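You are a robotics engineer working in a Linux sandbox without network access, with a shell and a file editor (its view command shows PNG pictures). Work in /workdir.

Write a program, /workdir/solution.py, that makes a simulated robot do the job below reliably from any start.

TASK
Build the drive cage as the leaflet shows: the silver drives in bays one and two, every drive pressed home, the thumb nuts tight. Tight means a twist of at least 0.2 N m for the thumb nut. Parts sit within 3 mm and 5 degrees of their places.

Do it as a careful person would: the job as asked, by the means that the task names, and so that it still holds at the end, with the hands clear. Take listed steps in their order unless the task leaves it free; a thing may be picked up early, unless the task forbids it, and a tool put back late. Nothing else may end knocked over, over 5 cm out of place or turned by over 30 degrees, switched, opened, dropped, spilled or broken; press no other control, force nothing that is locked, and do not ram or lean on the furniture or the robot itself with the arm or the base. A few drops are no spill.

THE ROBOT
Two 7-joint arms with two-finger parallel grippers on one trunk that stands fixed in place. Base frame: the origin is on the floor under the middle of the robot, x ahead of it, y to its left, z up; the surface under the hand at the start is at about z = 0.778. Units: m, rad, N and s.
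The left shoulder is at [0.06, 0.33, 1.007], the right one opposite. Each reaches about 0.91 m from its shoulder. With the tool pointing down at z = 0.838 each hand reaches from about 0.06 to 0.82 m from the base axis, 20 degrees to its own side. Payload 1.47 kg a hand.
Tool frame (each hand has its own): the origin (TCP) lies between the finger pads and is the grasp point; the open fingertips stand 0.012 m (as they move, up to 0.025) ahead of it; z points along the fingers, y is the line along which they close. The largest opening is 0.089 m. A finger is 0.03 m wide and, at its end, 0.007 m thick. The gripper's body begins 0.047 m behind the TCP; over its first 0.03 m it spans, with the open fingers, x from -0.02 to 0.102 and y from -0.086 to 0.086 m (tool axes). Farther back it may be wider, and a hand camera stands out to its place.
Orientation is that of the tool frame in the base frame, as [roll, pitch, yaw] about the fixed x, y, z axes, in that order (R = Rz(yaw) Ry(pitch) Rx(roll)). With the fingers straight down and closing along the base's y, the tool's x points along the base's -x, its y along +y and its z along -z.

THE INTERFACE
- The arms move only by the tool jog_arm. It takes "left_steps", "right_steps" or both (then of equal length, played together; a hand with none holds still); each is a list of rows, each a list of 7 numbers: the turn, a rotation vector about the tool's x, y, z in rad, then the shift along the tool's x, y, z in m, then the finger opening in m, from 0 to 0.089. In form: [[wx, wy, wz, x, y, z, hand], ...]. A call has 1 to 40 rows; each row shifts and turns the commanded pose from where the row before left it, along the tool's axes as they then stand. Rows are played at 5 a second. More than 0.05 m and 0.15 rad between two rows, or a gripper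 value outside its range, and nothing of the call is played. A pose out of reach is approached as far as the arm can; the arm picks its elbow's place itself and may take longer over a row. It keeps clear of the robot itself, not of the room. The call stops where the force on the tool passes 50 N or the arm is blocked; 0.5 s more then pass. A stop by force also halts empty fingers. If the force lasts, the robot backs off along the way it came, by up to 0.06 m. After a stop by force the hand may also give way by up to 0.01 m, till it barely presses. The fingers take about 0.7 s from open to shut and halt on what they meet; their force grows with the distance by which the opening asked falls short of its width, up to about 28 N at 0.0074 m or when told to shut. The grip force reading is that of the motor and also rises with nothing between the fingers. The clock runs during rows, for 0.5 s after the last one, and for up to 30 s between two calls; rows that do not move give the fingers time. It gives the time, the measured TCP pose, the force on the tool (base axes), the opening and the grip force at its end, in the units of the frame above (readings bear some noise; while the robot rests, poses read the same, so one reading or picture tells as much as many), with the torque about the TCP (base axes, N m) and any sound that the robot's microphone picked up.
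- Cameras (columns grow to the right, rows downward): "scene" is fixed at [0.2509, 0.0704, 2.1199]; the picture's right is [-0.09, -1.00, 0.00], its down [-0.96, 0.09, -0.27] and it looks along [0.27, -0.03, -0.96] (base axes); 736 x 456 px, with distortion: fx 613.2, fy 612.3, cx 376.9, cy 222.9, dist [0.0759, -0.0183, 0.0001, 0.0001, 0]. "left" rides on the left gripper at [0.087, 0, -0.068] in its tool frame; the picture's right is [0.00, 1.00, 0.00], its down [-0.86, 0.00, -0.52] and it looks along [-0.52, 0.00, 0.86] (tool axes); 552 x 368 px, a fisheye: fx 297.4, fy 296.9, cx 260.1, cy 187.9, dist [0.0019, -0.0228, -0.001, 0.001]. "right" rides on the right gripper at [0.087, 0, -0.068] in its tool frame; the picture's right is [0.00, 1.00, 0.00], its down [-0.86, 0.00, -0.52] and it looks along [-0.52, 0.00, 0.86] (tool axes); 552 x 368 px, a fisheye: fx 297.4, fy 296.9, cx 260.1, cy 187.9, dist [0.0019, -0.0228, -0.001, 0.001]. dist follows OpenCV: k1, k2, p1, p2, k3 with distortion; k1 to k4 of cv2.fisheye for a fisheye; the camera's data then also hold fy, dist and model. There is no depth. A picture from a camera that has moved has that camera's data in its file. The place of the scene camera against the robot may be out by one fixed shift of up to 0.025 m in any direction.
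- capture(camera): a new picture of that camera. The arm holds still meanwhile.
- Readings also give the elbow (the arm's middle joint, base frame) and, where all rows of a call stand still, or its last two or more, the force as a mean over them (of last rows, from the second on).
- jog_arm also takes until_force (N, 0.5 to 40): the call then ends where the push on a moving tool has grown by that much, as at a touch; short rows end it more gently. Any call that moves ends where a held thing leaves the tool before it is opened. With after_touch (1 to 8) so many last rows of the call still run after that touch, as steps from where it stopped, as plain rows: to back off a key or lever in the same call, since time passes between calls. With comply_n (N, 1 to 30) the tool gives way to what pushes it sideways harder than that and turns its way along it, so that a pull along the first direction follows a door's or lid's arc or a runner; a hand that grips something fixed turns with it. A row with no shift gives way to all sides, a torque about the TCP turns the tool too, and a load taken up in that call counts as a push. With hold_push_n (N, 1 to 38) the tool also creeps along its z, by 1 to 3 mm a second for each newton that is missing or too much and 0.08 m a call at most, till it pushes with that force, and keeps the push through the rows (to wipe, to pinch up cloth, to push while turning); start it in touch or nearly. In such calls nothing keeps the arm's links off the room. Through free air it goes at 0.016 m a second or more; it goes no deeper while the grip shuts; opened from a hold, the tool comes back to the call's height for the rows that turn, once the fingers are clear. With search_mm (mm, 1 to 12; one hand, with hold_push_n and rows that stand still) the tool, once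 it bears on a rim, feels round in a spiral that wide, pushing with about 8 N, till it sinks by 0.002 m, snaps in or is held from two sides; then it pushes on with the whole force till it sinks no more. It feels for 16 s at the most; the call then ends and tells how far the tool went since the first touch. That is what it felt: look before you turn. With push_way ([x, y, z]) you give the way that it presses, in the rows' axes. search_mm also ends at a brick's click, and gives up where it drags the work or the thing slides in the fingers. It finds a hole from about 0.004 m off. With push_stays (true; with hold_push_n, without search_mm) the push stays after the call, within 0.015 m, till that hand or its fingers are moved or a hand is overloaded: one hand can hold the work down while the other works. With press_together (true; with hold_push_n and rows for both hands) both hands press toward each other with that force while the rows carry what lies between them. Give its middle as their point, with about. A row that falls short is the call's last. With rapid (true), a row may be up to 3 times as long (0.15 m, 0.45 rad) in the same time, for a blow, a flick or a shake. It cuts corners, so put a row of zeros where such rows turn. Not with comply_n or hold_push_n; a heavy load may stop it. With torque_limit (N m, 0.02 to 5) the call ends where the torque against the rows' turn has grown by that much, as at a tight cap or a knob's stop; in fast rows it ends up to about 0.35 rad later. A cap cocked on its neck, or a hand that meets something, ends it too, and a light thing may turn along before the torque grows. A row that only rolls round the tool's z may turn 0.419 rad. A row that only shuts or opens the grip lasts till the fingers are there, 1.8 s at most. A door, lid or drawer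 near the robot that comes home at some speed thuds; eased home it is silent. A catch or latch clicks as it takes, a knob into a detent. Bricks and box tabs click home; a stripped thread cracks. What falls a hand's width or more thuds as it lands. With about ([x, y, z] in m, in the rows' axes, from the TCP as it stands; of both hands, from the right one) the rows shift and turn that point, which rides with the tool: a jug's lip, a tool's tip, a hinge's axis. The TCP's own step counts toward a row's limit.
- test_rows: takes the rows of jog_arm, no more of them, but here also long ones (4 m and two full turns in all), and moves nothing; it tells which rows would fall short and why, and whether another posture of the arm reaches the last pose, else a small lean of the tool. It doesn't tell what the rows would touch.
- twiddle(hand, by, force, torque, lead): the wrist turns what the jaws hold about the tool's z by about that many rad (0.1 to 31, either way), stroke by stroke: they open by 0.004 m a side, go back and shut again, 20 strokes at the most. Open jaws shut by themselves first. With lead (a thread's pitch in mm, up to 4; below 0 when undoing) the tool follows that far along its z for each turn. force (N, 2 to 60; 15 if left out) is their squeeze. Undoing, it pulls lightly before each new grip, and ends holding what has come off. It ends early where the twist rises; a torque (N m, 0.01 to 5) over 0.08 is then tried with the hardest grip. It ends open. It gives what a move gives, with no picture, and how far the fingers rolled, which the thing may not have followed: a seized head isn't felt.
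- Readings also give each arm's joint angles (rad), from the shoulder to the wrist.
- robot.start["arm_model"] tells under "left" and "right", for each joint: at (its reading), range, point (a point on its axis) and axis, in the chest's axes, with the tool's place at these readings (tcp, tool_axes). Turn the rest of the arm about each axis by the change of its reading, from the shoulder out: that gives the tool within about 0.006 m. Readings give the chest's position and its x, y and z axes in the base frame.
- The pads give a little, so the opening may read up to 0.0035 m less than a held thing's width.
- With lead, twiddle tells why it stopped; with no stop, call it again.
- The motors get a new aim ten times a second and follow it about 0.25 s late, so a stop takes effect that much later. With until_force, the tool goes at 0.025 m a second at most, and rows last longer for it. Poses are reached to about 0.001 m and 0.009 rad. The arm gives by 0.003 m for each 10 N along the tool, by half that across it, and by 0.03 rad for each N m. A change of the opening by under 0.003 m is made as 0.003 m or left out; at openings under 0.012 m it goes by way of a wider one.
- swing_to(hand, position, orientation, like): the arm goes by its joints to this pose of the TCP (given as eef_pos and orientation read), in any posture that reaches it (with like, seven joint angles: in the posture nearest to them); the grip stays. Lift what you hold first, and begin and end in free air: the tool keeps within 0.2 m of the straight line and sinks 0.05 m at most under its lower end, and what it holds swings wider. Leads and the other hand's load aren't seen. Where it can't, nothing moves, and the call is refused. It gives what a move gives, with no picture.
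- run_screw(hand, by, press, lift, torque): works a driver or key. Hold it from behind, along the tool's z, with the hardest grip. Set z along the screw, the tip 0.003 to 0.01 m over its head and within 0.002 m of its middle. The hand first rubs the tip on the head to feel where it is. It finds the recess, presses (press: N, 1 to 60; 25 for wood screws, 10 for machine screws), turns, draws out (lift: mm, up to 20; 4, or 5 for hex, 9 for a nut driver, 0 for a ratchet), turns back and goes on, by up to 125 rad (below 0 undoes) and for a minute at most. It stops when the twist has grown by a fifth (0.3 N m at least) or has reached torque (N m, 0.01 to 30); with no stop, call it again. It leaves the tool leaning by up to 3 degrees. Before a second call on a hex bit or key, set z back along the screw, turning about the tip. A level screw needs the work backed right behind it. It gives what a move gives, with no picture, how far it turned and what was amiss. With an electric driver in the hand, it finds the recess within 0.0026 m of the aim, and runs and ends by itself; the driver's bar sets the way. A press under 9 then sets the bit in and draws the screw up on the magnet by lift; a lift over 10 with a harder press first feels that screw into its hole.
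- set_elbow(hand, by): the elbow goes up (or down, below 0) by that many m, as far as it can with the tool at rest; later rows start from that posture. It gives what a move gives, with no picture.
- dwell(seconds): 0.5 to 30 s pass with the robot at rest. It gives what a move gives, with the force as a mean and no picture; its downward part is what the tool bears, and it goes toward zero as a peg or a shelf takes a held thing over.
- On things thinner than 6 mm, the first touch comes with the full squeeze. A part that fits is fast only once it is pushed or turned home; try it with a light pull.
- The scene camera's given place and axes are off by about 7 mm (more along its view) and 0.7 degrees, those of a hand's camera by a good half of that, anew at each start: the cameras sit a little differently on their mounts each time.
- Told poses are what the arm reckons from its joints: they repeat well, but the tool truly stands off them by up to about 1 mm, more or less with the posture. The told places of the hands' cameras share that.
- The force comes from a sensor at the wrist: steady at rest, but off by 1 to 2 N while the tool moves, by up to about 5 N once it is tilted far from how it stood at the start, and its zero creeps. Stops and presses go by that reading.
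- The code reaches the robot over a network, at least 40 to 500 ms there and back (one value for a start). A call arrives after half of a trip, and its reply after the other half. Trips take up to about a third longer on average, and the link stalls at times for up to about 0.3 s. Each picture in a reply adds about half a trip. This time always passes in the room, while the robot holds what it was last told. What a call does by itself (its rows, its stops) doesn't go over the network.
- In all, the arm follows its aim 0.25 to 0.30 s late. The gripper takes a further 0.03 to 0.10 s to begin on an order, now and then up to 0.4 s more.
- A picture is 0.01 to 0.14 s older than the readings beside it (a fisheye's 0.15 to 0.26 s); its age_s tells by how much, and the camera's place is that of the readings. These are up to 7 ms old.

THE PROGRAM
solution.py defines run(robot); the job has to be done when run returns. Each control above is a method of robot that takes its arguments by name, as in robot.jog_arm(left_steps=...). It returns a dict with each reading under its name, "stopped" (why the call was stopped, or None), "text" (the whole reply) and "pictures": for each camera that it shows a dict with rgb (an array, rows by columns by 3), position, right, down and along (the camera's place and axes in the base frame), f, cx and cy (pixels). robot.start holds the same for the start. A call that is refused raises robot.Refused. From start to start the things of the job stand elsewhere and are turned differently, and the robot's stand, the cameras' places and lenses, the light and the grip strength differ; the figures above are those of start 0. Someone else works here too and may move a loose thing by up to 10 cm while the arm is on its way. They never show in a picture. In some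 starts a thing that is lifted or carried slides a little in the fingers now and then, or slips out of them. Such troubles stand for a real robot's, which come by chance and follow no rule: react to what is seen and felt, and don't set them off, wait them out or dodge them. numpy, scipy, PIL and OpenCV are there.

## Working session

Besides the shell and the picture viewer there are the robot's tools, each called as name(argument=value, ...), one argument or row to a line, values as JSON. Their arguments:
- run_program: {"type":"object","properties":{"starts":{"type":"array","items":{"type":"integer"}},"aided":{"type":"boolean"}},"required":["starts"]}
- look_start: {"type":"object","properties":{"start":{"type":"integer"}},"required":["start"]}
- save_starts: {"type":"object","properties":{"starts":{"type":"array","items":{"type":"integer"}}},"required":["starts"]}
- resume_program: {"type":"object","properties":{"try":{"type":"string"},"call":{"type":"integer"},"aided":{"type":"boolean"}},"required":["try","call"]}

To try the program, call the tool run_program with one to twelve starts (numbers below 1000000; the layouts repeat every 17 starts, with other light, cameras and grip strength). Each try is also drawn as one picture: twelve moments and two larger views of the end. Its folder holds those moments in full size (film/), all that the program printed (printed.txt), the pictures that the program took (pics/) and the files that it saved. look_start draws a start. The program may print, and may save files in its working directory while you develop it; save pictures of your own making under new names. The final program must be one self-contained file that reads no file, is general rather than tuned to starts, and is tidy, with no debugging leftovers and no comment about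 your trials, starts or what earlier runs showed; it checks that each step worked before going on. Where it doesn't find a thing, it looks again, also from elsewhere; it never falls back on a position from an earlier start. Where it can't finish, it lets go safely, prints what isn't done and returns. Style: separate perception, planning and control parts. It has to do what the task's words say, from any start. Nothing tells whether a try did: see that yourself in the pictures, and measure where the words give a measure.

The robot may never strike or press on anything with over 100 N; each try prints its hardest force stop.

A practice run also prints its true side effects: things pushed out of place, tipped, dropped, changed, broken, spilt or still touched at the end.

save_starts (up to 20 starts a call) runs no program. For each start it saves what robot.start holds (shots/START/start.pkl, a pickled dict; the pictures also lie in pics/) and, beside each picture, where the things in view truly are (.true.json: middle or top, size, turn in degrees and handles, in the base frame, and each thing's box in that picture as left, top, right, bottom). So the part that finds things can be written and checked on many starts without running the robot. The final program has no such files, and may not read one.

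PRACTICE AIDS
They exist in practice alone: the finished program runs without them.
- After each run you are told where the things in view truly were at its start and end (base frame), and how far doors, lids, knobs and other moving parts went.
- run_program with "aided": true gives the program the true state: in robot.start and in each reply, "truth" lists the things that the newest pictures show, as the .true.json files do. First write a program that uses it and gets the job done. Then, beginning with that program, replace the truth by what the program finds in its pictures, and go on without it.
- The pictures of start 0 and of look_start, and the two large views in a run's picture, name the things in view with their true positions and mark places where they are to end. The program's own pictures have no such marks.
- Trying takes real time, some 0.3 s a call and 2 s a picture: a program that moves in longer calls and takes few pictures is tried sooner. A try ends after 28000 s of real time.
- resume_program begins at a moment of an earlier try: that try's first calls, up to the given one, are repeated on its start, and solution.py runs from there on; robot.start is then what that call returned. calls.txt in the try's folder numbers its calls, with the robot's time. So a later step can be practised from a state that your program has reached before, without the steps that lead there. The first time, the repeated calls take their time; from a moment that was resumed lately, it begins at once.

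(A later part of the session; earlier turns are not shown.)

run_program(
  starts=[520,521,522,523,524,525,526,527,528,529],
  aided=false,
)

```text
start 520: the program ran to its end; ended at 2048 s after 833 calls; force stops 0; side effects: none; picture: runs/053_start520/film.png
truly, at the start (base frame, m): cage floor middle [0.518, 0.011, 0.843], turned 14.0 degrees; backplane middle [0.705, 0.01, 0.793], turned -90.0 degrees; grooved wall middle [0.654, -0.195, 0.837], turned -90.0 degrees; grooved wall middle [0.706, -0.195, 0.837], turned 90.0 degrees; divider middle [0.54, 0.335, 0.822], turned -90.0 degrees; divider middle [0.54, 0.299, 0.822], turned -90.0 degrees; divider middle [0.54, 0.263, 0.822], turned -90.0 degrees; divider middle [0.54, 0.227, 0.822], turned -90.0 degrees; divider middle [0.54, 0.191, 0.822], turned -90.0 degrees; divider middle [0.54, 0.155, 0.822], turned -90.0 degrees; cage cover middle [0.531, -0.244, 0.792], turned -86.0 degrees; flash drive middle [0.665, 0.199, 0.832], turned -90.0 degrees; flash drive middle [0.665, 0.337, 0.832], turned -90.0 degrees; disk drive middle [0.665, 0.153, 0.832], turned -90.0 degrees; disk drive middle [0.665, 0.245, 0.832], turned -90.0 degrees; disk drive middle [0.665, 0.291, 0.832], turned -90.0 degrees
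truly, at the end (base frame, m): cage floor middle [0.36, 0.033, 0.843], turned -91.0 degrees; backplane middle [0.361, 0.033, 0.793], turned -91.0 degrees; grooved wall middle [0.403, 0.033, 0.839], turned 89.0 degrees; grooved wall middle [0.318, 0.034, 0.839], turned -91.0 degrees; divider middle [0.36, -0.017, 0.838], turned -91.0 degrees; divider middle [0.362, 0.083, 0.838], turned -91.0 degrees; cage cover middle [0.36, 0.033, 0.908], turned -91.0 degrees; flash drive middle [0.361, 0.073, 0.843], turned -91.0 degrees; flash drive middle [0.361, 0.053, 0.843], turned -91.0 degrees; disk drive middle [0.361, 0.033, 0.843], turned -91.0 degrees; disk drive middle [0.36, 0.013, 0.843], turned -91.0 degrees; disk drive middle [0.36, -0.007, 0.843], turned -91.0 degrees; thumb nut middle [0.401, -0.034, 0.904], turned -149.0 degrees; thumb nut middle [0.404, 0.098, 0.904], turned 115.0 degrees; thumb nut middle [0.32, 0.099, 0.904], turned -110.0 degrees; thumb nut middle [0.317, -0.033, 0.904], turned 141.0 degrees
The cage is built, with its drives pressed home and its nuts tight.

start 521: the program ran to its end; ended at 1700 s after 800 calls; force stops 0; side effects: none; picture: runs/053_start521/film.png
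truly, at the start (base frame, m): cage floor middle [0.394, -0.065, 0.843], turned 177.0 degrees; backplane middle [0.656, -0.027, 0.793], turned -74.0 degrees; grooved wall middle [0.604, -0.245, 0.837], turned -90.0 degrees; grooved wall middle [0.656, -0.245, 0.837], turned 90.0 degrees; divider middle [0.49, 0.285, 0.822], turned -90.0 degrees; divider middle [0.49, 0.249, 0.822], turned -90.0 degrees; divider middle [0.49, 0.213, 0.822], turned -90.0 degrees; divider middle [0.49, 0.177, 0.822], turned -90.0 degrees; divider middle [0.49, 0.141, 0.822], turned -90.0 degrees; divider middle [0.49, 0.105, 0.822], turned -90.0 degrees; cage cover middle [0.447, -0.268, 0.792], turned 10.0 degrees; flash drive middle [0.615, 0.149, 0.832], turned -90.0 degrees; flash drive middle [0.615, 0.287, 0.832], turned -90.0 degrees; disk drive middle [0.615, 0.103, 0.832], turned -90.0 degrees; disk drive middle [0.615, 0.195, 0.832], turned -90.0 degrees; disk drive middle [0.615, 0.241, 0.832], turned -90.0 degrees
truly, at the end (base frame, m): cage floor middle [0.332, -0.002, 0.843], turned -90.0 degrees; backplane middle [0.333, -0.002, 0.793], turned -90.0 degrees; grooved wall middle [0.375, -0.002, 0.839], turned 90.0 degrees; grooved wall middle [0.289, -0.003, 0.839], turned -90.0 degrees; divider middle [0.333, -0.053, 0.838], turned -90.0 degrees; divider middle [0.332, 0.048, 0.838], turned -90.0 degrees; cage cover middle [0.333, -0.002, 0.908], turned 90.0 degrees; flash drive middle [0.332, 0.038, 0.843], turned -89.0 degrees; flash drive middle [0.332, 0.018, 0.843], turned -90.0 degrees; disk drive middle [0.333, -0.002, 0.843], turned -90.0 degrees; disk drive middle [0.333, -0.022, 0.843], turned -90.0 degrees; disk drive middle [0.333, -0.042, 0.843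], turned -90.0 degrees; thumb nut middle [0.29, 0.064, 0.904], turned -127.0 degrees; thumb nut middle [0.291, -0.068, 0.904], turned -55.0 degrees; thumb nut middle [0.375, -0.067, 0.904], turned 17.0 degrees; thumb nut middle [0.374, 0.065, 0.904], turned -82.0 degrees
The cage is built, with its drives pressed home and its nuts tight.

start 522: the program ran to its end; ended at 1842 s after 838 calls; force stops 0; side effects: none; picture: runs/053_start522/film.png
truly, at the start (base frame, m): cage floor middle [0.481, -0.031, 0.843], turned 91.0 degrees; backplane middle [0.705, -0.04, 0.793], turned -90.0 degrees; grooved wall middle [0.654, -0.245, 0.837], turned -90.0 degrees; grooved wall middle [0.706, -0.245, 0.837], turned 90.0 degrees; divider middle [0.54, 0.285, 0.822], turned -90.0 degrees; divider middle [0.54, 0.249, 0.822], turned -90.0 degrees; divider middle [0.54, 0.213, 0.822], turned -90.0 degrees; divider middle [0.54, 0.177, 0.822], turned -90.0 degrees; divider middle [0.54, 0.141, 0.822], turned -90.0 degrees; divider middle [0.54, 0.105, 0.822], turned -90.0 degrees; cage cover middle [0.472, -0.282, 0.792], turned 137.0 degrees; flash drive middle [0.665, 0.149, 0.832], turned -90.0 degrees; flash drive middle [0.665, 0.287, 0.832], turned -90.0 degrees; disk drive middle [0.665, 0.103, 0.832], turned -90.0 degrees; disk drive middle [0.665, 0.195, 0.832], turned -90.0 degrees; disk drive middle [0.665, 0.241, 0.832], turned -90.0 degrees
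truly, at the end (base frame, m): cage floor middle [0.439, -0.062, 0.843], turned -90.0 degrees; backplane middle [0.44, -0.063, 0.793], turned -90.0 degrees; grooved wall middle [0.482, -0.062, 0.839], turned 90.0 degrees; grooved wall middle [0.397, -0.062, 0.839], turned -90.0 degrees; divider middle [0.44, -0.112, 0.838], turned -90.0 degrees; divider middle [0.44, -0.012, 0.838], turned -90.0 degrees; cage cover middle [0.44, -0.062, 0.908], turned -90.0 degrees; flash drive middle [0.44, -0.023, 0.843], turned -90.0 degrees; flash drive middle [0.44, -0.043, 0.843], turned -90.0 degrees; disk drive middle [0.44, -0.063, 0.843], turned -90.0 degrees; disk drive middle [0.44, -0.083, 0.843], turned -90.0 degrees; disk drive middle [0.44, -0.103, 0.843], turned -90.0 degrees; thumb nut middle [0.481, -0.128, 0.904], turned 51.0 degrees; thumb nut middle [0.397, -0.128, 0.904], turned -111.0 degrees; thumb nut middle [0.481, 0.004, 0.904], turned 156.0 degrees; thumb nut middle [0.397, 0.004, 0.904], turned 87.0 degrees
Trying again: the black drive slipped out of the left hand.
The cage is built, with its drives pressed home and its nuts tight.

start 523: the program ran to its end; ended at 2050 s after 923 calls; force stops 0; side effects: none; picture: runs/053_start523/film.png
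truly, at the start (base frame, m): cage floor middle [0.375, -0.051, 0.843], turned -60.0 degrees; backplane middle [0.657, 0.013, 0.793], turned -100.0 degrees; grooved wall middle [0.604, -0.195, 0.837], turned -90.0 degrees; grooved wall middle [0.656, -0.195, 0.837], turned 90.0 degrees; divider middle [0.49, 0.335, 0.822], turned -90.0 degrees; divider middle [0.49, 0.299, 0.822], turned -90.0 degrees; divider middle [0.49, 0.263, 0.822], turned -90.0 degrees; divider middle [0.49, 0.227, 0.822], turned -90.0 degrees; divider middle [0.49, 0.191, 0.822], turned -90.0 degrees; divider middle [0.49, 0.155, 0.822], turned -90.0 degrees; cage cover middle [0.538, -0.474, 0.792], turned -73.0 degrees; flash drive middle [0.615, 0.199, 0.832], turned -90.0 degrees; flash drive middle [0.615, 0.337, 0.832], turned -90.0 degrees; disk drive middle [0.615, 0.153, 0.832], turned -90.0 degrees; disk drive middle [0.615, 0.245, 0.832], turned -90.0 degrees; disk drive middle [0.615, 0.291, 0.832], turned -90.0 degrees
truly, at the end (base frame, m): cage floor middle [0.421, -0.015, 0.843], turned -90.0 degrees; backplane middle [0.422, -0.015, 0.793], turned -90.0 degrees; grooved wall middle [0.464, -0.015, 0.839], turned 89.0 degrees; grooved wall middle [0.379, -0.014, 0.839], turned -90.0 degrees; divider middle [0.421, -0.064, 0.838], turned -90.0 degrees; divider middle [0.423, 0.036, 0.838], turned -90.0 degrees; cage cover middle [0.422, -0.014, 0.908], turned 90.0 degrees; flash drive middle [0.422, 0.025, 0.843], turned -90.0 degrees; flash drive middle [0.422, 0.005, 0.843], turned -91.0 degrees; disk drive middle [0.422, -0.015, 0.843], turned -90.0 degrees; disk drive middle [0.422, -0.035, 0.843], turned -90.0 degrees; disk drive middle [0.421, -0.055, 0.843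], turned -90.0 degrees; thumb nut middle [0.38, 0.051, 0.904], turned 175.0 degrees; thumb nut middle [0.464, 0.051, 0.904], turned 112.0 degrees; thumb nut middle [0.379, -0.081, 0.904], turned -24.0 degrees; thumb nut middle [0.463, -0.081, 0.904], turned -56.0 degrees
Trying again: the wall slipped out of the right hand.
Trying again: the black drive slipped out of the left hand.
Trying again: the nut slipped out of the right hand.
The cage is built, with its drives pressed home and its nuts tight.

start 524: the program ran to its end; ended at 1719 s after 789 calls; force stops 0; side effects: none; picture: runs/053_start524/film.png
truly, at the start (base frame, m): cage floor middle [0.543, 0.028, 0.843], turned 108.0 degrees; backplane middle [0.7, 0.0, 0.793], turned -100.0 degrees; grooved wall middle [0.654, -0.195, 0.837], turned -90.0 degrees; grooved wall middle [0.706, -0.195, 0.837], turned 90.0 degrees; divider middle [0.54, 0.335, 0.822], turned -90.0 degrees; divider middle [0.54, 0.299, 0.822], turned -90.0 degrees; divider middle [0.54, 0.263, 0.822], turned -90.0 degrees; divider middle [0.54, 0.227, 0.822], turned -90.0 degrees; divider middle [0.54, 0.191, 0.822], turned -90.0 degrees; divider middle [0.54, 0.155, 0.822], turned -90.0 degrees; cage cover middle [0.419, -0.189, 0.792], turned 126.0 degrees; flash drive middle [0.665, 0.199, 0.832], turned -90.0 degrees; flash drive middle [0.665, 0.337, 0.832], turned -90.0 degrees; disk drive middle [0.665, 0.153, 0.832], turned -90.0 degrees; disk drive middle [0.665, 0.245, 0.832], turned -90.0 degrees; disk drive middle [0.665, 0.291, 0.832], turned -90.0 degrees
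truly, at the end (base frame, m): cage floor middle [0.363, 0.029, 0.843], turned -92.0 degrees; backplane middle [0.363, 0.029, 0.793], turned -92.0 degrees; grooved wall middle [0.406, 0.028, 0.839], turned 88.0 degrees; grooved wall middle [0.321, 0.032, 0.839], turned -92.0 degrees; divider middle [0.361, -0.02, 0.838], turned -93.0 degrees; divider middle [0.365, 0.08, 0.838], turned -92.0 degrees; cage cover middle [0.364, 0.03, 0.908], turned 88.0 degrees; flash drive middle [0.365, 0.069, 0.843], turned -92.0 degrees; flash drive middle [0.364, 0.049, 0.843], turned -93.0 degrees; disk drive middle [0.363, 0.029, 0.843], turned -93.0 degrees; disk drive middle [0.363, 0.009, 0.843], turned -93.0 degrees; disk drive middle [0.362, -0.011, 0.843], turned -93.0 degrees; thumb nut middle [0.408, 0.094, 0.904], turned -174.0 degrees; thumb nut middle [0.324, 0.097, 0.904], turned -52.0 degrees; thumb nut middle [0.402, -0.038, 0.904], turned 142.0 degrees; thumb nut middle [0.318, -0.035, 0.904], turned -86.0 degrees
Trying again: the nut was missed by the fingers.
The cage is built, with its drives pressed home and its nuts tight.

start 525: the program ran to its end; ended at 1896 s after 823 calls; force stops 0; side effects: none; picture: runs/053_start525/film.png
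truly, at the start (base frame, m): cage floor middle [0.537, 0.009, 0.843], turned 44.0 degrees; backplane middle [0.699, 0.002, 0.793], turned -93.0 degrees; grooved wall middle [0.654, -0.195, 0.837], turned -90.0 degrees; grooved wall middle [0.706, -0.195, 0.837], turned 90.0 degrees; divider middle [0.54, 0.335, 0.822], turned -90.0 degrees; divider middle [0.54, 0.299, 0.822], turned -90.0 degrees; divider middle [0.54, 0.263, 0.822], turned -90.0 degrees; divider middle [0.54, 0.227, 0.822], turned -90.0 degrees; divider middle [0.54, 0.191, 0.822], turned -90.0 degrees; divider middle [0.54, 0.155, 0.822], turned -90.0 degrees; cage cover middle [0.554, -0.186, 0.792], turned -88.0 degrees; flash drive middle [0.665, 0.199, 0.832], turned -90.0 degrees; flash drive middle [0.665, 0.337, 0.832], turned -90.0 degrees; disk drive middle [0.665, 0.153, 0.832], turned -90.0 degrees; disk drive middle [0.665, 0.245, 0.832], turned -90.0 degrees; disk drive middle [0.665, 0.291, 0.832], turned -90.0 degrees
truly, at the end (base frame, m): cage floor middle [0.361, 0.029, 0.843], turned -89.0 degrees; backplane middle [0.362, 0.029, 0.793], turned -89.0 degrees; grooved wall middle [0.404, 0.03, 0.839], turned 91.0 degrees; grooved wall middle [0.319, 0.029, 0.839], turned -89.0 degrees; divider middle [0.363, -0.021, 0.838], turned -89.0 degrees; divider middle [0.362, 0.08, 0.838], turned -89.0 degrees; cage cover middle [0.362, 0.03, 0.908], turned -89.0 degrees; flash drive middle [0.361, 0.069, 0.843], turned -89.0 degrees; flash drive middle [0.362, 0.049, 0.843], turned -89.0 degrees; disk drive middle [0.362, 0.029, 0.843], turned -89.0 degrees; disk drive middle [0.362, 0.009, 0.843], turned -89.0 degrees; disk drive middle [0.362, -0.011, 0.843], turned -89.0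 degrees; thumb nut middle [0.319, 0.094, 0.904], turned 49.0 degrees; thumb nut middle [0.32, -0.038, 0.904], turned 7.0 degrees; thumb nut middle [0.404, -0.037, 0.904], turned -73.0 degrees; thumb nut middle [0.403, 0.095, 0.904], turned -101.0 degrees
Trying again: the silver drive slipped out of the left hand.
The cage is built, with its drives pressed home and its nuts tight.

start 526: the program ran to its end; ended at 1856 s after 821 calls; force stops 0; side effects: none; picture: runs/053_start526/film.png
truly, at the start (base frame, m): cage floor middle [0.507, 0.015, 0.843], turned -46.0 degrees; backplane middle [0.754, 0.006, 0.793], turned -82.0 degrees; grooved wall middle [0.704, -0.195, 0.837], turned -90.0 degrees; grooved wall middle [0.756, -0.195, 0.837], turned 90.0 degrees; divider middle [0.59, 0.335, 0.822], turned -90.0 degrees; divider middle [0.59, 0.299, 0.822], turned -90.0 degrees; divider middle [0.59, 0.263, 0.822], turned -90.0 degrees; divider middle [0.59, 0.227, 0.822], turned -90.0 degrees; divider middle [0.59, 0.191, 0.822], turned -90.0 degrees; divider middle [0.59, 0.155, 0.822], turned -90.0 degrees; cage cover middle [0.573, -0.213, 0.792], turned -97.0 degrees; flash drive middle [0.715, 0.199, 0.832], turned -90.0 degrees; flash drive middle [0.715, 0.337, 0.832], turned -90.0 degrees; disk drive middle [0.715, 0.153, 0.832], turned -90.0 degrees; disk drive middle [0.715, 0.245, 0.832], turned -90.0 degrees; disk drive middle [0.715, 0.291, 0.832], turned -90.0 degrees
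truly, at the end (base frame, m): cage floor middle [0.467, 0.0, 0.843], turned -90.0 degrees; backplane middle [0.467, -0.001, 0.793], turned -90.0 degrees; grooved wall middle [0.51, 0.0, 0.839], turned 90.0 degrees; grooved wall middle [0.424, 0.0, 0.839], turned -90.0 degrees; divider middle [0.467, -0.05, 0.838], turned -90.0 degrees; divider middle [0.467, 0.05, 0.838], turned -90.0 degrees; cage cover middle [0.467, 0.0, 0.908], turned -90.0 degrees; flash drive middle [0.468, 0.039, 0.843], turned -90.0 degrees; flash drive middle [0.467, 0.019, 0.843], turned -90.0 degrees; disk drive middle [0.467, -0.001, 0.843], turned -90.0 degrees; disk drive middle [0.467, -0.021, 0.843], turned -90.0 degrees; disk drive middle [0.467, -0.041, 0.843], turned -90.0 degrees; thumb nut middle [0.509, -0.066, 0.904], turned -10.0 degrees; thumb nut middle [0.425, 0.066, 0.904], turned 97.0 degrees; thumb nut middle [0.509, 0.066, 0.904], turned 108.0 degrees; thumb nut middle [0.425, -0.066, 0.904], turned -163.0 degrees
Trying again: the cover slipped out of the right hand.
The cage is built, with its drives pressed home and its nuts tight.

start 527: the program ran to its end; ended at 1715 s after 800 calls; force stops 0; side effects: none; picture: runs/053_start527/film.png
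truly, at the start (base frame, m): cage floor middle [0.62, 0.027, 0.843], turned 172.0 degrees; backplane middle [0.755, 0.01, 0.793], turned -90.0 degrees; grooved wall middle [0.704, -0.195, 0.837], turned -90.0 degrees; grooved wall middle [0.756, -0.195, 0.837], turned 90.0 degrees; divider middle [0.59, 0.335, 0.822], turned -90.0 degrees; divider middle [0.59, 0.299, 0.822], turned -90.0 degrees; divider middle [0.59, 0.263, 0.822], turned -90.0 degrees; divider middle [0.59, 0.227, 0.822], turned -90.0 degrees; divider middle [0.59, 0.191, 0.822], turned -90.0 degrees; divider middle [0.59, 0.155, 0.822], turned -90.0 degrees; cage cover middle [0.597, -0.173, 0.792], turned -89.0 degrees; flash drive middle [0.715, 0.199, 0.832], turned -90.0 degrees; flash drive middle [0.715, 0.337, 0.832], turned -90.0 degrees; disk drive middle [0.715, 0.153, 0.832], turned -90.0 degrees; disk drive middle [0.715, 0.245, 0.832], turned -90.0 degrees; disk drive middle [0.715, 0.291, 0.832], turned -90.0 degrees
truly, at the end (base frame, m): cage floor middle [0.421, 0.09, 0.843], turned -90.0 degrees; backplane middle [0.422, 0.09, 0.793], turned -90.0 degrees; grooved wall middle [0.464, 0.09, 0.839], turned 90.0 degrees; grooved wall middle [0.379, 0.09, 0.839], turned -90.0 degrees; divider middle [0.422, 0.041, 0.838], turned -90.0 degrees; divider middle [0.422, 0.141, 0.838], turned -90.0 degrees; cage cover middle [0.421, 0.09, 0.908], turned -90.0 degrees; flash drive middle [0.422, 0.13, 0.843], turned -90.0 degrees; flash drive middle [0.422, 0.11, 0.843], turned -90.0 degrees; disk drive middle [0.422, 0.09, 0.843], turned -90.0 degrees; disk drive middle [0.422, 0.07, 0.843], turned -90.0 degrees; disk drive middle [0.421, 0.05, 0.843], turned -90.0 degrees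; thumb nut middle [0.464, 0.156, 0.904], turned -58.0 degrees; thumb nut middle [0.38, 0.156, 0.904], turned 73.0 degrees; thumb nut middle [0.379, 0.024, 0.904], turned 145.0 degrees; thumb nut middle [0.463, 0.024, 0.904], turned -69.0 degrees
The cage is built, with its drives pressed home and its nuts tight.

start 528: the program ran to its end; ended at 1576 s after 776 calls; force stops 0; side effects: none; picture: runs/053_start528/film.png
truly, at the start (base frame, m): cage floor middle [0.381, -0.001, 0.843], turned -98.0 degrees; backplane middle [0.657, 0.013, 0.793], turned -91.0 degrees; grooved wall middle [0.604, -0.195, 0.837], turned -90.0 degrees; grooved wall middle [0.656, -0.195, 0.837], turned 90.0 degrees; divider middle [0.49, 0.335, 0.822], turned -90.0 degrees; divider middle [0.49, 0.299, 0.822], turned -90.0 degrees; divider middle [0.49, 0.263, 0.822], turned -90.0 degrees; divider middle [0.49, 0.227, 0.822], turned -90.0 degrees; divider middle [0.49, 0.191, 0.822], turned -90.0 degrees; divider middle [0.49, 0.155, 0.822], turned -90.0 degrees; cage cover middle [0.405, -0.255, 0.792], turned -157.0 degrees; flash drive middle [0.615, 0.199, 0.832], turned -90.0 degrees; flash drive middle [0.615, 0.337, 0.832], turned -90.0 degrees; disk drive middle [0.615, 0.153, 0.832], turned -90.0 degrees; disk drive middle [0.615, 0.245, 0.832], turned -90.0 degrees; disk drive middle [0.615, 0.291, 0.832], turned -90.0 degrees
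truly, at the end (base frame, m): cage floor middle [0.381, -0.001, 0.843], turned -98.0 degrees; backplane middle [0.381, -0.001, 0.793], turned -98.0 degrees; grooved wall middle [0.423, -0.006, 0.839], turned 82.0 degrees; grooved wall middle [0.339, 0.005, 0.839], turned -98.0 degrees; divider middle [0.375, -0.05, 0.838], turned -98.0 degrees; divider middle [0.387, 0.049, 0.838], turned -98.0 degrees; cage cover middle [0.381, -0.001, 0.908], turned -98.0 degrees; flash drive middle [0.387, 0.038, 0.843], turned -98.0 degrees; flash drive middle [0.384, 0.018, 0.843], turned -98.0 degrees; disk drive middle [0.381, -0.001, 0.843], turned -97.0 degrees; disk drive middle [0.379, -0.021, 0.843], turned -98.0 degrees; disk drive middle [0.376, -0.041, 0.843], turned -98.0 degrees; thumb nut middle [0.431, 0.058, 0.904], turned 29.0 degrees; thumb nut middle [0.33, -0.061, 0.904], turned -5.0 degrees; thumb nut middle [0.414, -0.072, 0.904], turned -106.0 degrees; thumb nut middle [0.348, 0.07, 0.904], turned -12.0 degrees
The cage is built, with its drives pressed home and its nuts tight.

start 529: the program ran to its end; ended at 1698 s after 814 calls; force stops 0; side effects: none; picture: runs/053_start529/film.png
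truly, at the start (base frame, m): cage floor middle [0.547, 0.038, 0.843], turned -90.0 degrees; backplane middle [0.662, 0.052, 0.793], turned -87.0 degrees; grooved wall middle [0.604, -0.145, 0.837], turned -90.0 degrees; grooved wall middle [0.656, -0.145, 0.837], turned 90.0 degrees; divider middle [0.49, 0.385, 0.822], turned -90.0 degrees; divider middle [0.49, 0.349, 0.822], turned -90.0 degrees; divider middle [0.49, 0.313, 0.822], turned -90.0 degrees; divider middle [0.49, 0.277, 0.822], turned -90.0 degrees; divider middle [0.49, 0.241, 0.822], turned -90.0 degrees; divider middle [0.49, 0.205, 0.822], turned -90.0 degrees; cage cover middle [0.481, -0.18, 0.792], turned -97.0 degrees; flash drive middle [0.615, 0.249, 0.832], turned -90.0 degrees; flash drive middle [0.615, 0.387, 0.832], turned -90.0 degrees; disk drive middle [0.615, 0.203, 0.832], turned -90.0 degrees; disk drive middle [0.615, 0.295, 0.832], turned -90.0 degrees; disk drive middle [0.615, 0.341, 0.832], turned -90.0 degrees
truly, at the end (base frame, m): cage floor middle [0.332, 0.137, 0.843], turned -89.0 degrees; backplane middle [0.332, 0.137, 0.793], turned -89.0 degrees; grooved wall middle [0.375, 0.139, 0.839], turned 91.0 degrees; grooved wall middle [0.289, 0.137, 0.839], turned -89.0 degrees; divider middle [0.332, 0.088, 0.838], turned -89.0 degrees; divider middle [0.331, 0.189, 0.838], turned -89.0 degrees; cage cover middle [0.332, 0.138, 0.908], turned -89.0 degrees; flash drive middle [0.331, 0.177, 0.843], turned -89.0 degrees; flash drive middle [0.332, 0.157, 0.843], turned -89.0 degrees; disk drive middle [0.332, 0.137, 0.843], turned -89.0 degrees; disk drive middle [0.333, 0.117, 0.843], turned -89.0 degrees; disk drive middle [0.333, 0.097, 0.843], turned -89.0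 degrees; thumb nut middle [0.289, 0.203, 0.904], turned 144.0 degrees; thumb nut middle [0.291, 0.071, 0.904], turned -84.0 degrees; thumb nut middle [0.375, 0.072, 0.904], turned 51.0 degrees; thumb nut middle [0.373, 0.204, 0.904], turned 88.0 degrees
The cage is built, with its drives pressed home and its nuts tight.
```

View /workdir/runs/053_start523/film.png

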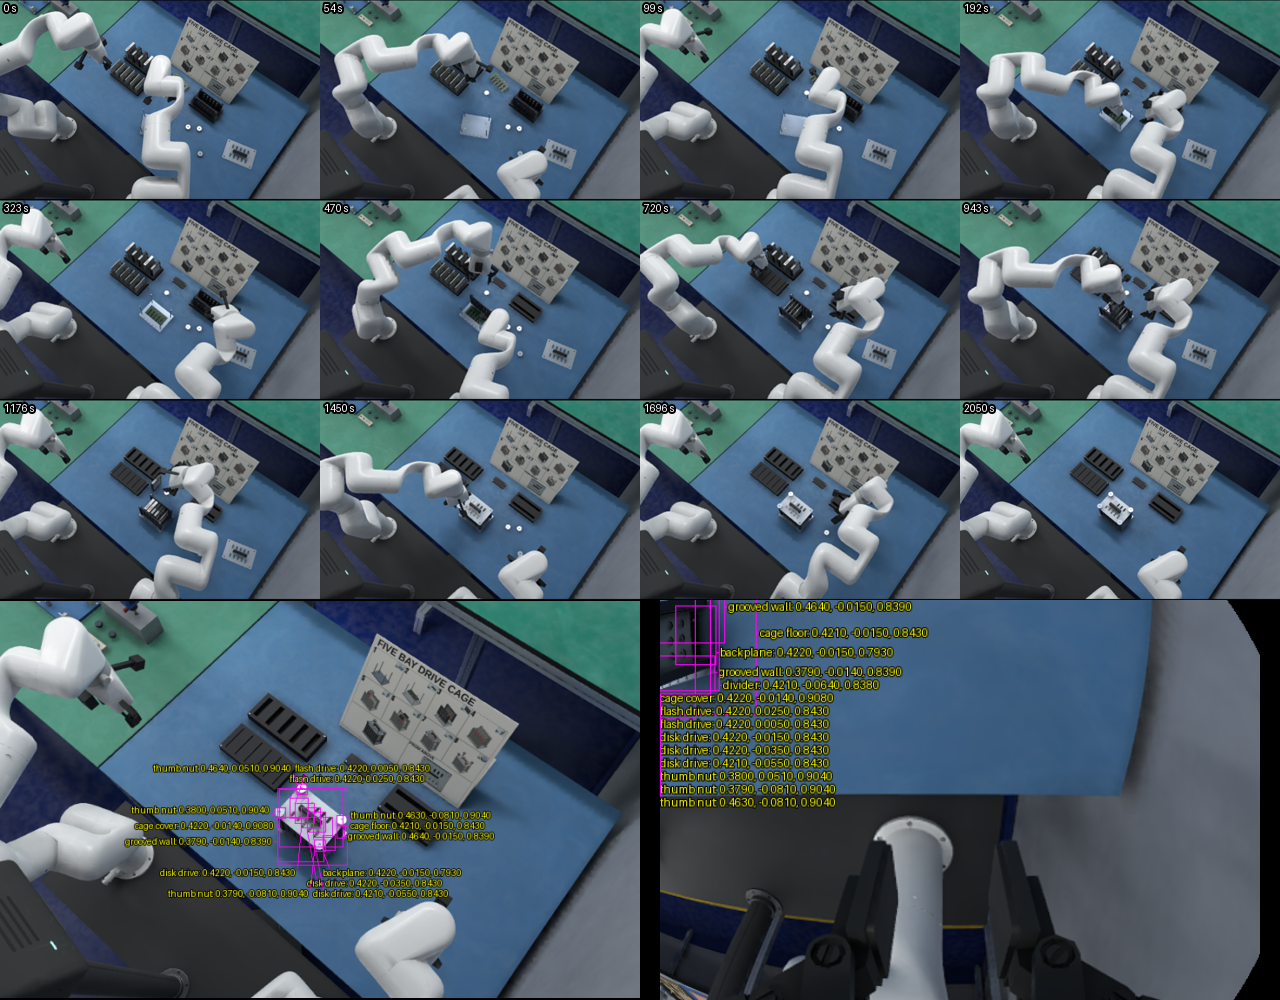

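```bash
cd /workdir; md5sum solution.py /tmp/final_v11.py runs/053_start529/solution.py; grep -c '#D' solution.py; for s in 520 521 522 523 524 525 526 527 528 529; do echo -n "$s twiddles: $(grep -c twiddle runs/053_start$s/calls.txt); "; done; echo; cat runs/053_start52*/printed.txt | sort | uniq -c
```

```text
4f7f282800df38b1200d33b83dd31258  solution.py
4f7f282800df38b1200d33b83dd31258  /tmp/final_v11.py
4f7f282800df38b1200d33b83dd31258  runs/053_start529/solution.py
0
520 twiddles: 4; 521 twiddles: 4; 522 twiddles: 4; 523 twiddles: 4; 524 twiddles: 4; 525 twiddles: 4; 526 twiddles: 4; 527 twiddles: 4; 528 twiddles: 4; 529 twiddles: 4; 
     10 The cage is built, with its drives pressed home and its nuts tight.
      2 Trying again: the black drive slipped out of the left hand.
      1 Trying again: the cover slipped out of the right hand.
      1 Trying again: the nut slipped out of the right hand.
      1 Trying again: the nut was missed by the fingers.
      1 Trying again: the silver drive slipped out of the left hand.
      1 Trying again: the wall slipped out of the right hand.
```

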